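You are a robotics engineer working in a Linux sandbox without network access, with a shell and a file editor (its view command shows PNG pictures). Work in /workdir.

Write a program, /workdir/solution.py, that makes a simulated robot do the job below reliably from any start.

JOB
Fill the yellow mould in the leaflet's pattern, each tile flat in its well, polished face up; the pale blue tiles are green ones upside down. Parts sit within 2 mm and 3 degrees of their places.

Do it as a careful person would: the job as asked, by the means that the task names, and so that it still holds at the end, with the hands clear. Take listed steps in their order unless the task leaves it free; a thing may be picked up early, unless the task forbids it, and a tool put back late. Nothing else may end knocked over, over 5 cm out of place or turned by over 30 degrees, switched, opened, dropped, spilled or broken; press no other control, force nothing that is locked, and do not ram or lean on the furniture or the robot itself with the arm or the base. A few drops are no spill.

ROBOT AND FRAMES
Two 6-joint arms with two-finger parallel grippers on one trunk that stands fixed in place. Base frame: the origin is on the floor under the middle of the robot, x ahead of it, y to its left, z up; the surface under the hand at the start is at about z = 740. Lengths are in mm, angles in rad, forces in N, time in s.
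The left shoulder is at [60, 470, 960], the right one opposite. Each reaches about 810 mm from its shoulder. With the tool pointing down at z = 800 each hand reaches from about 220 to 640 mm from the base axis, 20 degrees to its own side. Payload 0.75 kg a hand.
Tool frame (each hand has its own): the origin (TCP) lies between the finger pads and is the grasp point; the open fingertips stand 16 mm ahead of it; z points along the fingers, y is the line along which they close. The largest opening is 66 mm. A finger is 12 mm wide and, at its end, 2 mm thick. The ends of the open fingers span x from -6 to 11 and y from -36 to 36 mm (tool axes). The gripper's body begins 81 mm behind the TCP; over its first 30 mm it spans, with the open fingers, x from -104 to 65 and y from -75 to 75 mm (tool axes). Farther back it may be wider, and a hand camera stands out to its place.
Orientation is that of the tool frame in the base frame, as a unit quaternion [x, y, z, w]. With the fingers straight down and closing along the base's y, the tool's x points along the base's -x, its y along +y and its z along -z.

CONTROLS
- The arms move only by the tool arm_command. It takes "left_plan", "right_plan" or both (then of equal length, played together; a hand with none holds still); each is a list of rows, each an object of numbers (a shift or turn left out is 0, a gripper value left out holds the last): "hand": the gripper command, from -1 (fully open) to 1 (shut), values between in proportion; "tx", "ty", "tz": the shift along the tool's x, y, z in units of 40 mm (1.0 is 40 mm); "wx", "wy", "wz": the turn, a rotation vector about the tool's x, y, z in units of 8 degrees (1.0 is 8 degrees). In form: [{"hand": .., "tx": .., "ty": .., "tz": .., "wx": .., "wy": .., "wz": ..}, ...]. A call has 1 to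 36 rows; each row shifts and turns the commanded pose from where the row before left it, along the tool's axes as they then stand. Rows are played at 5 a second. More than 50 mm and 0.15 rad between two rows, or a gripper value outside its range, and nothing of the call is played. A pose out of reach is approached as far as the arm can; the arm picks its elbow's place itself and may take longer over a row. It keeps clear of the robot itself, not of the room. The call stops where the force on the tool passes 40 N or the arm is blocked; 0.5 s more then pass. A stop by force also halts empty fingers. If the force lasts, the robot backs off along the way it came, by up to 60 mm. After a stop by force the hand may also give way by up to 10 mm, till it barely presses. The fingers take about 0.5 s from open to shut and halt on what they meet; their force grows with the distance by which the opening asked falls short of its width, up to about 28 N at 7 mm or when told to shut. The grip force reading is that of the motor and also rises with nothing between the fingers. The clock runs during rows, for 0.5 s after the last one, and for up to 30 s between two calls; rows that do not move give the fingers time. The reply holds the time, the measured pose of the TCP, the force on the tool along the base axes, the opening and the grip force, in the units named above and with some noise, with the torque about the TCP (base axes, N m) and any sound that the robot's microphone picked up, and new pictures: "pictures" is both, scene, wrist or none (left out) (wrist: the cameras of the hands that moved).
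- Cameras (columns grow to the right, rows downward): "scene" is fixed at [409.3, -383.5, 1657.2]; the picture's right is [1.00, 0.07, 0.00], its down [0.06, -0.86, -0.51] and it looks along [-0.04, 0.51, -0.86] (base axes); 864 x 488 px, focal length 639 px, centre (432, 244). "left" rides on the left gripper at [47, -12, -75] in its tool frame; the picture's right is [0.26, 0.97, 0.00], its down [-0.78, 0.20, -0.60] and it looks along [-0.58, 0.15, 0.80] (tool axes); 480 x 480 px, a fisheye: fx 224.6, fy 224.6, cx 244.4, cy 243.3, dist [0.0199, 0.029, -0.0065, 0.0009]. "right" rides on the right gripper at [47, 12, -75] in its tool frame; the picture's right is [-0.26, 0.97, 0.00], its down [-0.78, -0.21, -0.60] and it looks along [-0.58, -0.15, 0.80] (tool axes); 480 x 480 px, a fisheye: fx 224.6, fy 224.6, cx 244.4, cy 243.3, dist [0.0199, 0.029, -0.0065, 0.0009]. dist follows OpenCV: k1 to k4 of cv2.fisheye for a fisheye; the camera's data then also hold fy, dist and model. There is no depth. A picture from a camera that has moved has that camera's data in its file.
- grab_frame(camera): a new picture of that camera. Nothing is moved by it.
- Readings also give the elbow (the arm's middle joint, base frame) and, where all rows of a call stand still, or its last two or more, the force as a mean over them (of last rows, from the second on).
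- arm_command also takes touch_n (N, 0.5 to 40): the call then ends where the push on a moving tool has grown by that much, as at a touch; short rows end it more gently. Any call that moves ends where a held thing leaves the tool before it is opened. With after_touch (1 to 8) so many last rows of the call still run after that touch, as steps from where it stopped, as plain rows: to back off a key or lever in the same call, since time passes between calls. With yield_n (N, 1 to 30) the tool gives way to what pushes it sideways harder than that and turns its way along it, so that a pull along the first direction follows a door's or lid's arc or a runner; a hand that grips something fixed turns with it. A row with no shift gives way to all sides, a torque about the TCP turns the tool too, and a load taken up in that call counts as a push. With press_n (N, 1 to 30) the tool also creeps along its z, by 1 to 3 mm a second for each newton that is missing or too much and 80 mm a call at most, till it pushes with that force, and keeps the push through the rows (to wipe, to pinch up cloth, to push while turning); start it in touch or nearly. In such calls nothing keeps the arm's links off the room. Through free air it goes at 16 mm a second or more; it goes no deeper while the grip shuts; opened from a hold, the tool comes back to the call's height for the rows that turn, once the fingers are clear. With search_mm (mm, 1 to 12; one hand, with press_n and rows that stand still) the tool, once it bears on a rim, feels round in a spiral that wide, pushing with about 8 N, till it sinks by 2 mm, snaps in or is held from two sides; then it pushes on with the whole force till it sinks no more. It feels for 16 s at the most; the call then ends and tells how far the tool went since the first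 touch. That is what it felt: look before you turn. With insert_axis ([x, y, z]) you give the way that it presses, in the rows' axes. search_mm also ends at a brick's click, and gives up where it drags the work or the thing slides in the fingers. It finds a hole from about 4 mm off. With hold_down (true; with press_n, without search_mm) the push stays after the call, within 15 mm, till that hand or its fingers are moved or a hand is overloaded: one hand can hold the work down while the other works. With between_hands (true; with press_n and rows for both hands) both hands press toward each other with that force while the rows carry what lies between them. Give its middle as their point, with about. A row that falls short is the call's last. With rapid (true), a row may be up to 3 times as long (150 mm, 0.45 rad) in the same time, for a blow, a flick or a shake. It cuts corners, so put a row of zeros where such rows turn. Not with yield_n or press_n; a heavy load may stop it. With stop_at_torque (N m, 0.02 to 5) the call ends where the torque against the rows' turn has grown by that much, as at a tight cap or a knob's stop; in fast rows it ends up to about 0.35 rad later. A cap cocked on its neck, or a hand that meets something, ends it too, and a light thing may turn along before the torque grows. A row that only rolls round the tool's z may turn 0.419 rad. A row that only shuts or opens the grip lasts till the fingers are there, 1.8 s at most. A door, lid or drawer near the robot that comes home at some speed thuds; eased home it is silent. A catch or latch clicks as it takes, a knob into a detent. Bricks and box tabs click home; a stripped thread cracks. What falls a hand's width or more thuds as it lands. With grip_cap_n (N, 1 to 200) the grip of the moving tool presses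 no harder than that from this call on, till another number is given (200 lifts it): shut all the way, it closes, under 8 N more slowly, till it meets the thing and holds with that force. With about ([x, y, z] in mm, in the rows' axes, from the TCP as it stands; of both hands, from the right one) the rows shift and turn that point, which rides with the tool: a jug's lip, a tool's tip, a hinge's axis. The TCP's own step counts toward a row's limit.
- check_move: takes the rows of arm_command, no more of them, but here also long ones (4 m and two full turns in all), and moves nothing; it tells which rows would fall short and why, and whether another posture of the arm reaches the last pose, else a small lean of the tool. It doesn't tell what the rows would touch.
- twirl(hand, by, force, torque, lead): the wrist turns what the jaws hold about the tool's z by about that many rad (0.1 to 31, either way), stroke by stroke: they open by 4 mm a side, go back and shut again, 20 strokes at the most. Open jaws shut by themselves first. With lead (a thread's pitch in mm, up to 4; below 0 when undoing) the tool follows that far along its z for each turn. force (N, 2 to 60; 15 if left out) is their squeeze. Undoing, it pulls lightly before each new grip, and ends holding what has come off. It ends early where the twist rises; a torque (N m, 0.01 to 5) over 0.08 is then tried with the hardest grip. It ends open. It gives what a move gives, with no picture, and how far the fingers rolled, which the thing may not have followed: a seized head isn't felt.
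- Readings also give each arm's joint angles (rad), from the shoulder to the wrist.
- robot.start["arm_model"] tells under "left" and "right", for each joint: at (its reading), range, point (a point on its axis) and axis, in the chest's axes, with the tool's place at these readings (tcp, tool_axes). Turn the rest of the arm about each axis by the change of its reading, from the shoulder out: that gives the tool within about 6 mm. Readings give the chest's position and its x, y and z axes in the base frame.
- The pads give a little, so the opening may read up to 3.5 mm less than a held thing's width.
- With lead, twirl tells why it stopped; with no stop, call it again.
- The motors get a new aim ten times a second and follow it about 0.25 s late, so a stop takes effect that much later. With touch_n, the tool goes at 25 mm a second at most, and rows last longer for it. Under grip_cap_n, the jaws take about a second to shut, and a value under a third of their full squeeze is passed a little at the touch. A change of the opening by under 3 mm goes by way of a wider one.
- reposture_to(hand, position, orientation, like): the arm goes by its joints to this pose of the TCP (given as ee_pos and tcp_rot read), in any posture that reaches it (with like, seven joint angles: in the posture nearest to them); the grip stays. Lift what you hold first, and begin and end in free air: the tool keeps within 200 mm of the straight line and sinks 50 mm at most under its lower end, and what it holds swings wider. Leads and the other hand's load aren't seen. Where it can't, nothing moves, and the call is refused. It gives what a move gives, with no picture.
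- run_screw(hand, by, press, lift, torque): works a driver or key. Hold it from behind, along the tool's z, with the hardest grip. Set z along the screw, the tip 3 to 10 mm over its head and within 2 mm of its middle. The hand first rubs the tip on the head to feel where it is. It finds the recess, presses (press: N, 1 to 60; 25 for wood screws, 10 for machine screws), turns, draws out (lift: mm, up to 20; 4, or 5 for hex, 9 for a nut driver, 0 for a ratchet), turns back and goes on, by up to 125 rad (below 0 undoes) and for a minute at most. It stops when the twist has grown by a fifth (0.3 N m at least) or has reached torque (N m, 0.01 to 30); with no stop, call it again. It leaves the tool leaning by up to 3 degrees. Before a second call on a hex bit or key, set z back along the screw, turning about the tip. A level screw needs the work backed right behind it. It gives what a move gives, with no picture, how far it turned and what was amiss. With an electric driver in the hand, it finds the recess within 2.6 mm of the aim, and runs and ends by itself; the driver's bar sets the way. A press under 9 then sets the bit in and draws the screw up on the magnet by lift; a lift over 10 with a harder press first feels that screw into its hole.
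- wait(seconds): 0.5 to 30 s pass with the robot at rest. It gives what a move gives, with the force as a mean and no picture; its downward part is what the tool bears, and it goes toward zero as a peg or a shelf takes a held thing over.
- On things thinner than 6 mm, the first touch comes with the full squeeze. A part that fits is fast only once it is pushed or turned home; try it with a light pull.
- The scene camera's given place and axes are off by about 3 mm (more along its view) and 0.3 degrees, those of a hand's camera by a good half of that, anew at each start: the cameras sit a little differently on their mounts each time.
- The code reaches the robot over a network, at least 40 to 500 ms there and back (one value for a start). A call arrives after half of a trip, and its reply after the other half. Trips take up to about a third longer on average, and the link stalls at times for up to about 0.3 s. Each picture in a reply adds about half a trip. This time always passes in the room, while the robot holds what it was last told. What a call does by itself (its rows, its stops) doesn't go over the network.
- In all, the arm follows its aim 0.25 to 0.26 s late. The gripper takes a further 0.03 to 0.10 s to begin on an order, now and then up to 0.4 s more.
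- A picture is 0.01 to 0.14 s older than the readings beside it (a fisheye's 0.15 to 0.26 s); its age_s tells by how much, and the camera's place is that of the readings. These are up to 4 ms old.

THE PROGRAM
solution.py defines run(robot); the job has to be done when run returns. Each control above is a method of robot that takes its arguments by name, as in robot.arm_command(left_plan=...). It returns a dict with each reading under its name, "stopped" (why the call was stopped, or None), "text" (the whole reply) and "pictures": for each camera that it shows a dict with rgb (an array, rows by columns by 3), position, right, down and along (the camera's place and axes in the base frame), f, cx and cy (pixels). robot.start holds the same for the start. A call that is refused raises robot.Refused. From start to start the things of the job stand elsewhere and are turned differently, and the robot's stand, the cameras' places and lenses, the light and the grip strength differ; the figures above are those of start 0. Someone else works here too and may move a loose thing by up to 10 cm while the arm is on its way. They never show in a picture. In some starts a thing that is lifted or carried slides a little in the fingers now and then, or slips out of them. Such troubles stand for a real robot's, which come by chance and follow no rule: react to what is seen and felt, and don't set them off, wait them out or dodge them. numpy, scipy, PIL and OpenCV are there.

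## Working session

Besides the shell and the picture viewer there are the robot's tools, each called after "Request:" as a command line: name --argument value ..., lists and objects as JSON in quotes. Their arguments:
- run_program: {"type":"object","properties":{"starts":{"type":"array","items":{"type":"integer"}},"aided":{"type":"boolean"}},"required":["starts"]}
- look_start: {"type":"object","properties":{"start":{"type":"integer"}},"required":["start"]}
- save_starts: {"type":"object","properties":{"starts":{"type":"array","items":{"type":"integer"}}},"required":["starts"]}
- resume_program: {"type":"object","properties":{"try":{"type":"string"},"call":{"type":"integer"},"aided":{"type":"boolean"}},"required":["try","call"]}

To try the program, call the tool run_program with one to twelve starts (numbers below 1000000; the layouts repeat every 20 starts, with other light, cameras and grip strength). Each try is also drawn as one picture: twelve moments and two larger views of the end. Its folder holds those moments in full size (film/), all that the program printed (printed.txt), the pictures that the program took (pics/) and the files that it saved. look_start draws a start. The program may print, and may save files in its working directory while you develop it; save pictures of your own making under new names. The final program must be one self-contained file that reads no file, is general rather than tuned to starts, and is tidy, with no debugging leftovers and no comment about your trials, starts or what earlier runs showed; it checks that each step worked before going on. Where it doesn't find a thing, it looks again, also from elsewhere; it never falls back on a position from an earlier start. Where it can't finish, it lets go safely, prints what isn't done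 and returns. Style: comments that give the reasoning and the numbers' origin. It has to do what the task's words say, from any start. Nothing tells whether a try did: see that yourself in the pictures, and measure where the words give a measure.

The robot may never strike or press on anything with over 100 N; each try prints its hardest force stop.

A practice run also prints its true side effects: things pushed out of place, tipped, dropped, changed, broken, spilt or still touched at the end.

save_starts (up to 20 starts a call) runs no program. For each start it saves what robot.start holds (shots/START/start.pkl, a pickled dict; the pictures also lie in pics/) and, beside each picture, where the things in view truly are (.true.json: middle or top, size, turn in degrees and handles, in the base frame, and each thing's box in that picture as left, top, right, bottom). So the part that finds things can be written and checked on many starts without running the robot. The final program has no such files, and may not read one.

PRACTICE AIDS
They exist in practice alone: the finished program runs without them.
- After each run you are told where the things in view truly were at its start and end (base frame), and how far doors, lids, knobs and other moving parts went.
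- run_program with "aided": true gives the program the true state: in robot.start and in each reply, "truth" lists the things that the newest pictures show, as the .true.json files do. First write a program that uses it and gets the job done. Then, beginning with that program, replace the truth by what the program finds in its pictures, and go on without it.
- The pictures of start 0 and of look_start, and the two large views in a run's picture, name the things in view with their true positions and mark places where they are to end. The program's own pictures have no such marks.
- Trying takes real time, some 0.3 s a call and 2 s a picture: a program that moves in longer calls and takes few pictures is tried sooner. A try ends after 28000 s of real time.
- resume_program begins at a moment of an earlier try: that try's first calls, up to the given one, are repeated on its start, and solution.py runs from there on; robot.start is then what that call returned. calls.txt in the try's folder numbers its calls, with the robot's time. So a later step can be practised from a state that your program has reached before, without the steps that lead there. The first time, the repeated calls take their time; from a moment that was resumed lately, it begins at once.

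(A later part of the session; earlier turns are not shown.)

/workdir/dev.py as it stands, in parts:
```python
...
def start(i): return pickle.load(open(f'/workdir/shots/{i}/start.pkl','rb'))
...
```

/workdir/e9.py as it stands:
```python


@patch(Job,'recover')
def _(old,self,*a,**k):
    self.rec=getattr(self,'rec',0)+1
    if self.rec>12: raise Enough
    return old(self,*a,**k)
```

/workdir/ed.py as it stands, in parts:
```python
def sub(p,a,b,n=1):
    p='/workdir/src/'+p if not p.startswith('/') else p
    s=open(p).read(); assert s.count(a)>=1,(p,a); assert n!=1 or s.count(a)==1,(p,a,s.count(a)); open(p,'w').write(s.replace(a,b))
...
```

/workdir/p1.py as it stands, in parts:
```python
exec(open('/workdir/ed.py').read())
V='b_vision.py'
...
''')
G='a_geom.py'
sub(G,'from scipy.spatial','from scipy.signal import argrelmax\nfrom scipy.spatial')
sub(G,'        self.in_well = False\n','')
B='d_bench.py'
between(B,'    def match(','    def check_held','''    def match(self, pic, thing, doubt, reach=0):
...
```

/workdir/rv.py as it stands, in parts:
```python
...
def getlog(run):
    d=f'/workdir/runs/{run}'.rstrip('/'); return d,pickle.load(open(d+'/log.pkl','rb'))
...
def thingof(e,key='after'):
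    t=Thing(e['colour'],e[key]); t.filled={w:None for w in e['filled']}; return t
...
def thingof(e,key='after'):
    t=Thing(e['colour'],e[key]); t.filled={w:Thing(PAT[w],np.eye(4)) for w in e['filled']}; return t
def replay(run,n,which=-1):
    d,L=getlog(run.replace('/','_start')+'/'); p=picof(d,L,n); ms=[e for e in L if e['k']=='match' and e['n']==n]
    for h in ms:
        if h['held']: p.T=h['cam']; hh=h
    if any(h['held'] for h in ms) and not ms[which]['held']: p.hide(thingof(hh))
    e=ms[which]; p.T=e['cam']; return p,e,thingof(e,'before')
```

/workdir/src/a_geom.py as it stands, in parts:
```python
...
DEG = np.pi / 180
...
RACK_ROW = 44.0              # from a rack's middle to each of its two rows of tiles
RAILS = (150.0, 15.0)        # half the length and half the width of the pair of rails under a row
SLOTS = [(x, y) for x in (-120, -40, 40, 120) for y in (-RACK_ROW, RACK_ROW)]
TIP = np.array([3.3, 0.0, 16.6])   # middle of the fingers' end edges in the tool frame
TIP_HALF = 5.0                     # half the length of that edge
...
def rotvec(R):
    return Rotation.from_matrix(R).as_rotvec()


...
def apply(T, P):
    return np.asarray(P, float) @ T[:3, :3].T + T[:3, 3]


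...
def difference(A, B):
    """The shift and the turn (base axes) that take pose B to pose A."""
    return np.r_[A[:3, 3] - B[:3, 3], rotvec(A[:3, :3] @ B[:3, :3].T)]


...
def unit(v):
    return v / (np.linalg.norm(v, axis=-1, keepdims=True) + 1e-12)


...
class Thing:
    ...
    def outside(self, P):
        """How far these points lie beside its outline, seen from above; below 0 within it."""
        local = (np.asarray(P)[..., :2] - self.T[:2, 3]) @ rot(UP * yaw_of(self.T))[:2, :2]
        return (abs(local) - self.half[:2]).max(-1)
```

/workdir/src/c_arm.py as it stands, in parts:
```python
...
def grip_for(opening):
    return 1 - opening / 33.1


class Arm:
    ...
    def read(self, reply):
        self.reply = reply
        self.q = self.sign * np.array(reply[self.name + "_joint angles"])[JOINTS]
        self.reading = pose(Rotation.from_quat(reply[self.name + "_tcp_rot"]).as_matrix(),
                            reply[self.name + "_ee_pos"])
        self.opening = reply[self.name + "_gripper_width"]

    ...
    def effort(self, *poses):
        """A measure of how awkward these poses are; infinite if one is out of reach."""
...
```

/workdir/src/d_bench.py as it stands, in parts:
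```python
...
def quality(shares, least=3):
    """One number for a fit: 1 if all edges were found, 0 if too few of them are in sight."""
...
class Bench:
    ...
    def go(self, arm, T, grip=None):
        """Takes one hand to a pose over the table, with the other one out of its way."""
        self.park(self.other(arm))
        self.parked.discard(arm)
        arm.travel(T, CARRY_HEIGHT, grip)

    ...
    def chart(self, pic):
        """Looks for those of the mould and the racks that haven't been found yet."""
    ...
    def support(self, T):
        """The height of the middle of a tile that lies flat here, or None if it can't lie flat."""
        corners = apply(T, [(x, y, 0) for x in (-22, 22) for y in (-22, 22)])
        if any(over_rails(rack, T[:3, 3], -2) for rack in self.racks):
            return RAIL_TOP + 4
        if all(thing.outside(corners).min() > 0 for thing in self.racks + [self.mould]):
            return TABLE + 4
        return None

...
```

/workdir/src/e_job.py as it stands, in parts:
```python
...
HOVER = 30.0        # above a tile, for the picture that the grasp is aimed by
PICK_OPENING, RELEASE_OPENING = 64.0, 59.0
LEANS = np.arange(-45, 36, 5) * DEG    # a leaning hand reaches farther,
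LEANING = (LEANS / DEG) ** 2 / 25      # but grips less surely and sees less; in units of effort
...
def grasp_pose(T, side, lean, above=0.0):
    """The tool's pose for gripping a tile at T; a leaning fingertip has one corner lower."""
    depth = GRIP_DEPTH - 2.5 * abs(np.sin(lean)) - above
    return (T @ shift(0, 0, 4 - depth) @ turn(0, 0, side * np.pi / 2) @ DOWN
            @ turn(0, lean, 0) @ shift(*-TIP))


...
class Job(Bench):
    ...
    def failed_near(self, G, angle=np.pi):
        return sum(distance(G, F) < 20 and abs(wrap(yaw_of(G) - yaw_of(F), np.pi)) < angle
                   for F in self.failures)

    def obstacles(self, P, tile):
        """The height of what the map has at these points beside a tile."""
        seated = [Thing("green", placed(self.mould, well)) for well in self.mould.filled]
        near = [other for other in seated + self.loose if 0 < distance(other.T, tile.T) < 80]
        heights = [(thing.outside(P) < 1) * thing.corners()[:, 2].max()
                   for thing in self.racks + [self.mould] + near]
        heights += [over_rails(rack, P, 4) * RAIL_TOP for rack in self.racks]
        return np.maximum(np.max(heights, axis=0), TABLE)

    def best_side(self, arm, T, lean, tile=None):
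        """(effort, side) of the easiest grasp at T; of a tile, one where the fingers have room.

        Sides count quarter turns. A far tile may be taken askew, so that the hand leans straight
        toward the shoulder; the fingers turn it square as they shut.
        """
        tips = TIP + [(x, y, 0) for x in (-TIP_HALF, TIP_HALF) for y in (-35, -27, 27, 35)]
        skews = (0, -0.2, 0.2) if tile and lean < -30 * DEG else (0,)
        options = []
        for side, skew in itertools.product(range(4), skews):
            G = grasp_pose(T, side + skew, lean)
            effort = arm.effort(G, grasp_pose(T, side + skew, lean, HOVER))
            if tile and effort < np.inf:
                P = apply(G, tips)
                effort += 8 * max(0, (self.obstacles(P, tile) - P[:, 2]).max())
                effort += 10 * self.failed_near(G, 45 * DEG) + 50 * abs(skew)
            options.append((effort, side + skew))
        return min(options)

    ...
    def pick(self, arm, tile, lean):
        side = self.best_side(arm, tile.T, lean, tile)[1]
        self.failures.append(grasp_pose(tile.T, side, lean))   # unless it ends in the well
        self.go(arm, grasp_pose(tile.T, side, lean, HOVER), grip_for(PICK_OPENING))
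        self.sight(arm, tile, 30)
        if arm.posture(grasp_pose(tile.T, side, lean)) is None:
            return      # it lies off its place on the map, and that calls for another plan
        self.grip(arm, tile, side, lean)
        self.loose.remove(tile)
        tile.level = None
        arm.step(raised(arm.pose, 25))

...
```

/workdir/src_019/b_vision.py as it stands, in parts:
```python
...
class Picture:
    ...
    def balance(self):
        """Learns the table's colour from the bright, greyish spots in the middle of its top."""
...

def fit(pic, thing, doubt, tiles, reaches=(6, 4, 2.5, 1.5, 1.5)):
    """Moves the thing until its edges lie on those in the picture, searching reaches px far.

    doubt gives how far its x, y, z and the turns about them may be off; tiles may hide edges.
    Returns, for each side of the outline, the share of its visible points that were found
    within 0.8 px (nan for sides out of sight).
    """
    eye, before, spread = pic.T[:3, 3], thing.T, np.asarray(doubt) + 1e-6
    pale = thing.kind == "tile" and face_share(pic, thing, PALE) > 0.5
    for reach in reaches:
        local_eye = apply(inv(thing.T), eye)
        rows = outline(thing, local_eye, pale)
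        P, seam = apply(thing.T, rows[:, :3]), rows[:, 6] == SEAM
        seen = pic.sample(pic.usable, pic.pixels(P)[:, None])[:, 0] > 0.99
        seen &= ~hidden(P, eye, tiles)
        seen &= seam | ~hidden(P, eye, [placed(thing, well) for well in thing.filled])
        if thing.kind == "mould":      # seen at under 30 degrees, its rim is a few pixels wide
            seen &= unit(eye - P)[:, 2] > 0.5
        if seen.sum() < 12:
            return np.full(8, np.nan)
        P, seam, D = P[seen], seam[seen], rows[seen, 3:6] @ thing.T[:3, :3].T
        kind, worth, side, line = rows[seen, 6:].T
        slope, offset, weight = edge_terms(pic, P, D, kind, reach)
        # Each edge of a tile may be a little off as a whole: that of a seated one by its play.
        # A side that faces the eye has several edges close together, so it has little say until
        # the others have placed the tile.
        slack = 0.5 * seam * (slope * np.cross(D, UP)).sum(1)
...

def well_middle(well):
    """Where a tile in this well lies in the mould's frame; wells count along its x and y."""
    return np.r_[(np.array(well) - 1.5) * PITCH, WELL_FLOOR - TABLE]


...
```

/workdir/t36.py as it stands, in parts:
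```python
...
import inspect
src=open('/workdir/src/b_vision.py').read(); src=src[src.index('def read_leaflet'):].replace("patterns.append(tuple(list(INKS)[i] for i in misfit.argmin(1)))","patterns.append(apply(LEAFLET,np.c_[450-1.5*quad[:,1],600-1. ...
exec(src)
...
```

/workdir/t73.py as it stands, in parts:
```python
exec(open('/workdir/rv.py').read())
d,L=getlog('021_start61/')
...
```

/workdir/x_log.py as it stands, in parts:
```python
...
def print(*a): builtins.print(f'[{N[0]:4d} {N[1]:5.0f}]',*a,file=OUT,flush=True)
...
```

View /workdir/v/a.png

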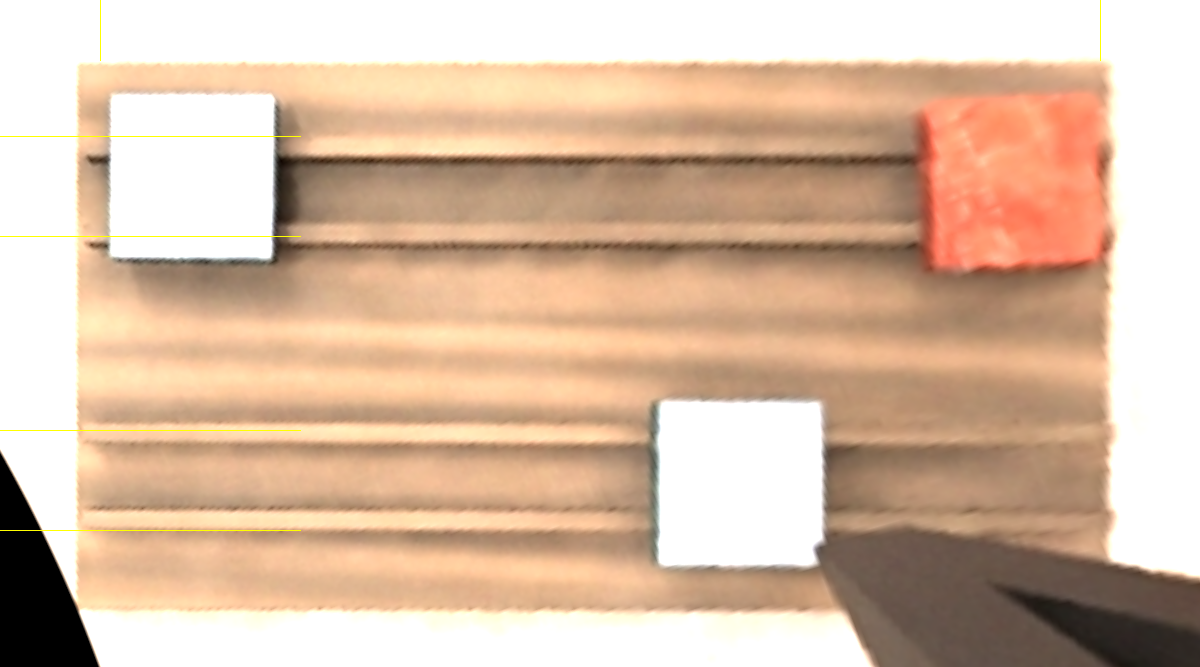

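```bash
cd /workdir && cat > /tmp/edit4.py <<'EOF'
exec(open('/workdir/ed.py').read())
sub('a_geom.py','RAILS = (150.0, 15.0) ','RAILS = (155.0, 16.0) ')
sub('d_bench.py','T[:3, 3], -2)','T[:3, 3], -3)')
EOF
python3 /tmp/edit4.py
cat > t74.py <<'EOF'
# low-camera mould fits with other view limits
exec(open('/workdir/rv.py').read())
src=open('src/b_vision.py').read(); i=src.index('def fit('); j=src.index('def well_middle')
old="seen &= unit(eye - P)[:, 2] > 0.5"
fits={}
for K in (0,300,450,700):
    g=dict(globals()); exec(src[i:j].replace(old,f"seen &= np.linalg.norm(eye-P,axis=1)**2 < (eye-P)[:,2]*np.maximum(4*(eye-P)[:,2],{K})"),g); fits[K]=g['fit']
rows=[]
for d in sorted(glob.glob('runs/019_start*')+glob.glob('runs/021_start*')):
    run=d.split('/')[1].replace('_start','/'); _,L=getlog(d.split('/')[1])
    ns=sorted({e['n'] for e in L if e['k']=='match' and e['colour']=='mould' and e['reach']==0 and e['cam'][2,3]<748+58})
    for n in ns:
        ms=[e for e in L if e['k']=='match' and e['n']==n]; k=[i for i,e in enumerate(ms) if e['colour']=='mould'][0]
        p,e,t=replay(run,n,k); out=f"{run}:{n} h{e['cam'][2,3]-748:3.0f} "
        for K,f in fits.items():
            t.T=e['before']; s=f(p,t,e['doubt'],e['loose'],(5,3,2,1.5,1.5)); q=quality(s,2); s[4:6]=np.nan; q=max(q,quality(s,2)-0.2)
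            dd=difference(t.T,e['before']); out+=f"| {q:.2f} {dd[0]:4.1f} {dd[1]:4.1f} {dd[2]:4.1f} "
        print(out,flush=True)
EOF
OMP_NUM_THREADS=1 timeout 550 python3 t74.py | head -90
```

```text
019/41:46 h 56 | 0.61  0.0  0.3 -0.4 | 0.62  0.0  0.3 -0.4 | 0.70  0.1  0.2 -0.2 | 0.64  0.0  0.2 -0.2 
019/43:363 h 53 | 0.66 -1.0 -1.4 -0.1 | 0.73 -0.9 -1.7  0.2 | 0.60 -1.0 -1.6  0.1 | 0.82 -1.1 -1.6  0.0 
019/45:48 h 51 | 0.81  0.5 -0.7 -0.4 | 0.72  0.2 -0.1 -0.4 | 0.86 -0.3 -0.5 -0.4 | 0.82 -0.1 -0.5 -0.2 
019/45:50 h 51 | 0.62 -0.1  0.4  0.2 | 0.73 -0.4  0.7  0.4 | 0.91 -0.8  0.4  0.3 | 0.83 -0.6  0.5  0.5 
019/46:177 h 49 | 0.00  0.3  0.9  0.3 | 0.70  0.4  0.3 -0.3 | 0.70  0.4  0.4 -0.2 | 0.33  0.4  0.4 -0.3 
019/46:227 h 55 | 0.50 -1.1  1.1  0.2 | 0.54 -1.1  1.1  0.1 | 0.57 -1.0  1.1  0.0 | 0.69 -0.9  1.1 -0.1 
019/46:230 h 56 | 0.60 -1.9  1.6  0.1 | 0.62 -1.9  1.6 -0.0 | 0.64 -1.8  1.6 -0.3 | 0.70 -1.6  1.5 -0.4 
021/61:47 h 50 | 0.52  0.2 -0.2  0.8 | 0.56  0.1 -0.3  0.9 | 0.63  0.1 -0.3  1.0 | 0.60  0.1 -0.3  1.0 
021/61:50 h 45 | 0.42 -1.3  1.7 -0.7 | 0.45 -1.8  2.0 -0.1 | 0.51 -1.8  2.0 -0.0 | 0.47 -1.8  2.0 -0.0 
021/66:457 h 48 | 0.00  1.1  0.2  0.1 | 0.90  0.4  0.2  0.3 | 0.90  1.1 -0.9  1.1 | 0.83  0.7 -0.2  1.0 
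021/66:468 h 56 | 0.65  0.4 -0.4  0.3 | 0.70  0.4 -0.4  0.2 | 0.69  0.5 -0.7  0.6 | 0.64  0.4 -0.2  0.3 
021/66:471 h 49 | 0.00  0.5  0.3 -0.3 | 0.90 -0.0 -0.0 -0.1 | 0.90  0.2 -0.6  0.3 | 0.90  0.1 -0.1 -0.0 
```

```bash
cd /workdir && cat > /tmp/edit5.py <<'EOF'
exec(open('/workdir/ed.py').read())
sub('b_vision.py','''        if thing.kind == "mould":      # seen at under 30 degrees, its rim is a few pixels wide
            seen &= unit(eye - P)[:, 2] > 0.5
''','''        if thing.kind == "mould":      # far off and at under 30 degrees, its rim is a few pixels wide
            seen &= np.linalg.norm(eye - P, axis=1) < np.maximum(2 * (eye - P)[:, 2], 150)
''')
sub('/workdir/e9.py','self.rec>12','self.rec>30')
EOF
python3 /tmp/edit5.py
cat > t75.py <<'EOF'
exec(open('/workdir/rv.py').read())
d,L=getlog('021_start66/')
class R: pass
r=R(); r.start=start(6); j=Job(r)
pic=Picture(r.start['pictures']['scene']); pic.balance(); j.chart(pic)
e=[e for e in L if e['k']=='match' and e['n']==219 and e['colour']=='mould'][0]; j.mould=thingof(e)
t=thingof([e for e in L if e['k']=='match' and e['n']==227][0]); j.loose=[t]
print(t.T[:3,3],rotvec(t.T[:3,:3])/DEG)
np.set_printoptions(precision=0,linewidth=200)
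print(LEANS/DEG)
for side in range(4):
    print(side,np.array([j.left.effort(grasp_pose(t.T,side,l),grasp_pose(t.T,side,l,HOVER)) for l in LEANS]))
    tips = TIP + [(x, y, 0) for x in (-TIP_HALF, TIP_HALF) for y in (-35, -27, 27, 35)]
    print('  obst',np.array([(j.obstacles(P:=apply(grasp_pose(t.T,side,l),tips),t)-P[:,2]).max() for l in LEANS]))
print([ (round(a,0),b) for a,b in [j.best_side(j.left,t.T,l,t) for l in LEANS]])
EOF
OMP_NUM_THREADS=1 python3 t75.py
```

```text
[617.81 296.23 748.22] [12.85 -0.92 -8.88]
[-45. -40. -35. -30. -25. -20. -15. -10.  -5.   0.   5.  10.  15.  20.  25.  30.  35.]
0 [inf inf inf  1.  1.  1.  1.  1.  1. inf inf inf inf inf inf inf inf]
  obst [2. 2. 2. 2. 2. 1. 1. 1. 1. 0. 1. 1. 1. 1. 2. 2. 2.]
1 [inf inf inf inf inf inf inf inf inf inf 19. 12.  6.  3.  3.  4.  7.]
  obst [-5. -5. -5. -5. -6. -6. -6. -6. -6. -7. -7. -8. -8. -8. -8. -7. -7.]
2 [inf inf inf inf inf inf inf inf inf 25.  3.  3.  3.  3. inf inf inf]
  obst [2. 2. 2. 2. 2. 1. 1. 1. 1. 0. 1. 1. 1. 1. 2. 2. 2.]
3 [16. 10.  6.  3.  3.  4.  8. 14. 22. inf inf inf inf inf inf inf inf]
  obst [-7. -7. -7. -7. -8. -8. -8. -8. -7. -7. -6. -6. -6. -6. -6. -5. -5.]
[(np.float64(12.0), 3.2), (np.float64(10.0), 3), (np.float64(6.0), 3), (np.float64(3.0), 3), (np.float64(3.0), 3), (np.float64(4.0), 3), (np.float64(8.0), 3), (np.float64(8.0), 0), (np.float64(7.0), 0), (np.float64(29.0), 2), (np.float64(9.0), 2), (np.float64(10.0), 2), (np.float64(6.0), 1), (np.float64(3.0), 1), (np.float64(3.0), 1), (np.float64(4.0), 1), (np.float64(7.0), 1)]
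```

```bash
cd /workdir && cat > /tmp/edit6.py <<'EOF'
exec(open('/workdir/ed.py').read())
sub('e_job.py','''        """The height of what the map has at these points beside a tile."""''','''        """The height of what the map has at these points beside a tile, or within 4 mm of them."""''')
sub('e_job.py','(thing.outside(P) < 1) *','(thing.outside(P) < 4) *')
sub('e_job.py','effort += 10 * self.failed_near(G, 45 * DEG)','effort += 15 * self.failed_near(G, 45 * DEG)')
sub('e_job.py','''PICK_OPENING, RELEASE_OPENING = 64.0, 59.0
''','''PICK_OPENINGS = (64.0, 56.0)           # the narrow one fits where something lies close by
RELEASE_OPENING = 59.0
''')
sub('e_job.py','''        self.failures.append(grasp_pose(tile.T, side, lean))   # unless it ends in the well
        self.go(arm, grasp_pose(tile.T, side, lean, HOVER), grip_for(PICK_OPENING))
''','''        G = grasp_pose(tile.T, side, lean)
        opening = PICK_OPENINGS[self.failed_near(G, 45 * DEG) % 2]
        self.failures.append(G)     # unless it ends in the well
        self.go(arm, grasp_pose(tile.T, side, lean, HOVER), grip_for(opening))
''')
EOF
python3 /tmp/edit6.py; OMP_NUM_THREADS=1 python3 t75.py | tail -9 | cut -c1-120; python3 build.py x_log.py e9.py; rm -f log.txt
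```

```text
0 [inf inf inf  1.  1.  1.  1.  1.  1. inf inf inf inf inf inf inf inf]
  obst [2. 2. 2. 2. 2. 1. 1. 1. 1. 0. 1. 1. 1. 1. 2. 2. 2.]
1 [inf inf inf inf inf inf inf inf inf inf 19. 12.  6.  3.  3.  4.  7.]
  obst [-5. -5. -5. -5. -6. -5. -5. -4. -4. -3. -3. -2. -2. -2. -2. -2. -1.]
2 [inf inf inf inf inf inf inf inf inf 25.  3.  3.  3.  3. inf inf inf]
  obst [2. 2. 2. 2. 2. 1. 1. 1. 1. 0. 1. 1. 1. 1. 2. 2. 2.]
3 [16. 10.  6.  3.  3.  4.  8. 14. 22. inf inf inf inf inf inf inf inf]
  obst [-1. -1. -1. -2. -2. -2. -2. -2. -3. -3. -4. -4. -5. -5. -6. -5. -5.]
[(np.float64(12.0), 3.2), (np.float64(10.0), 3), (np.float64(6.0), 3), (np.float64(3.0), 3), (np.float64(3.0), 3), (np.f
```

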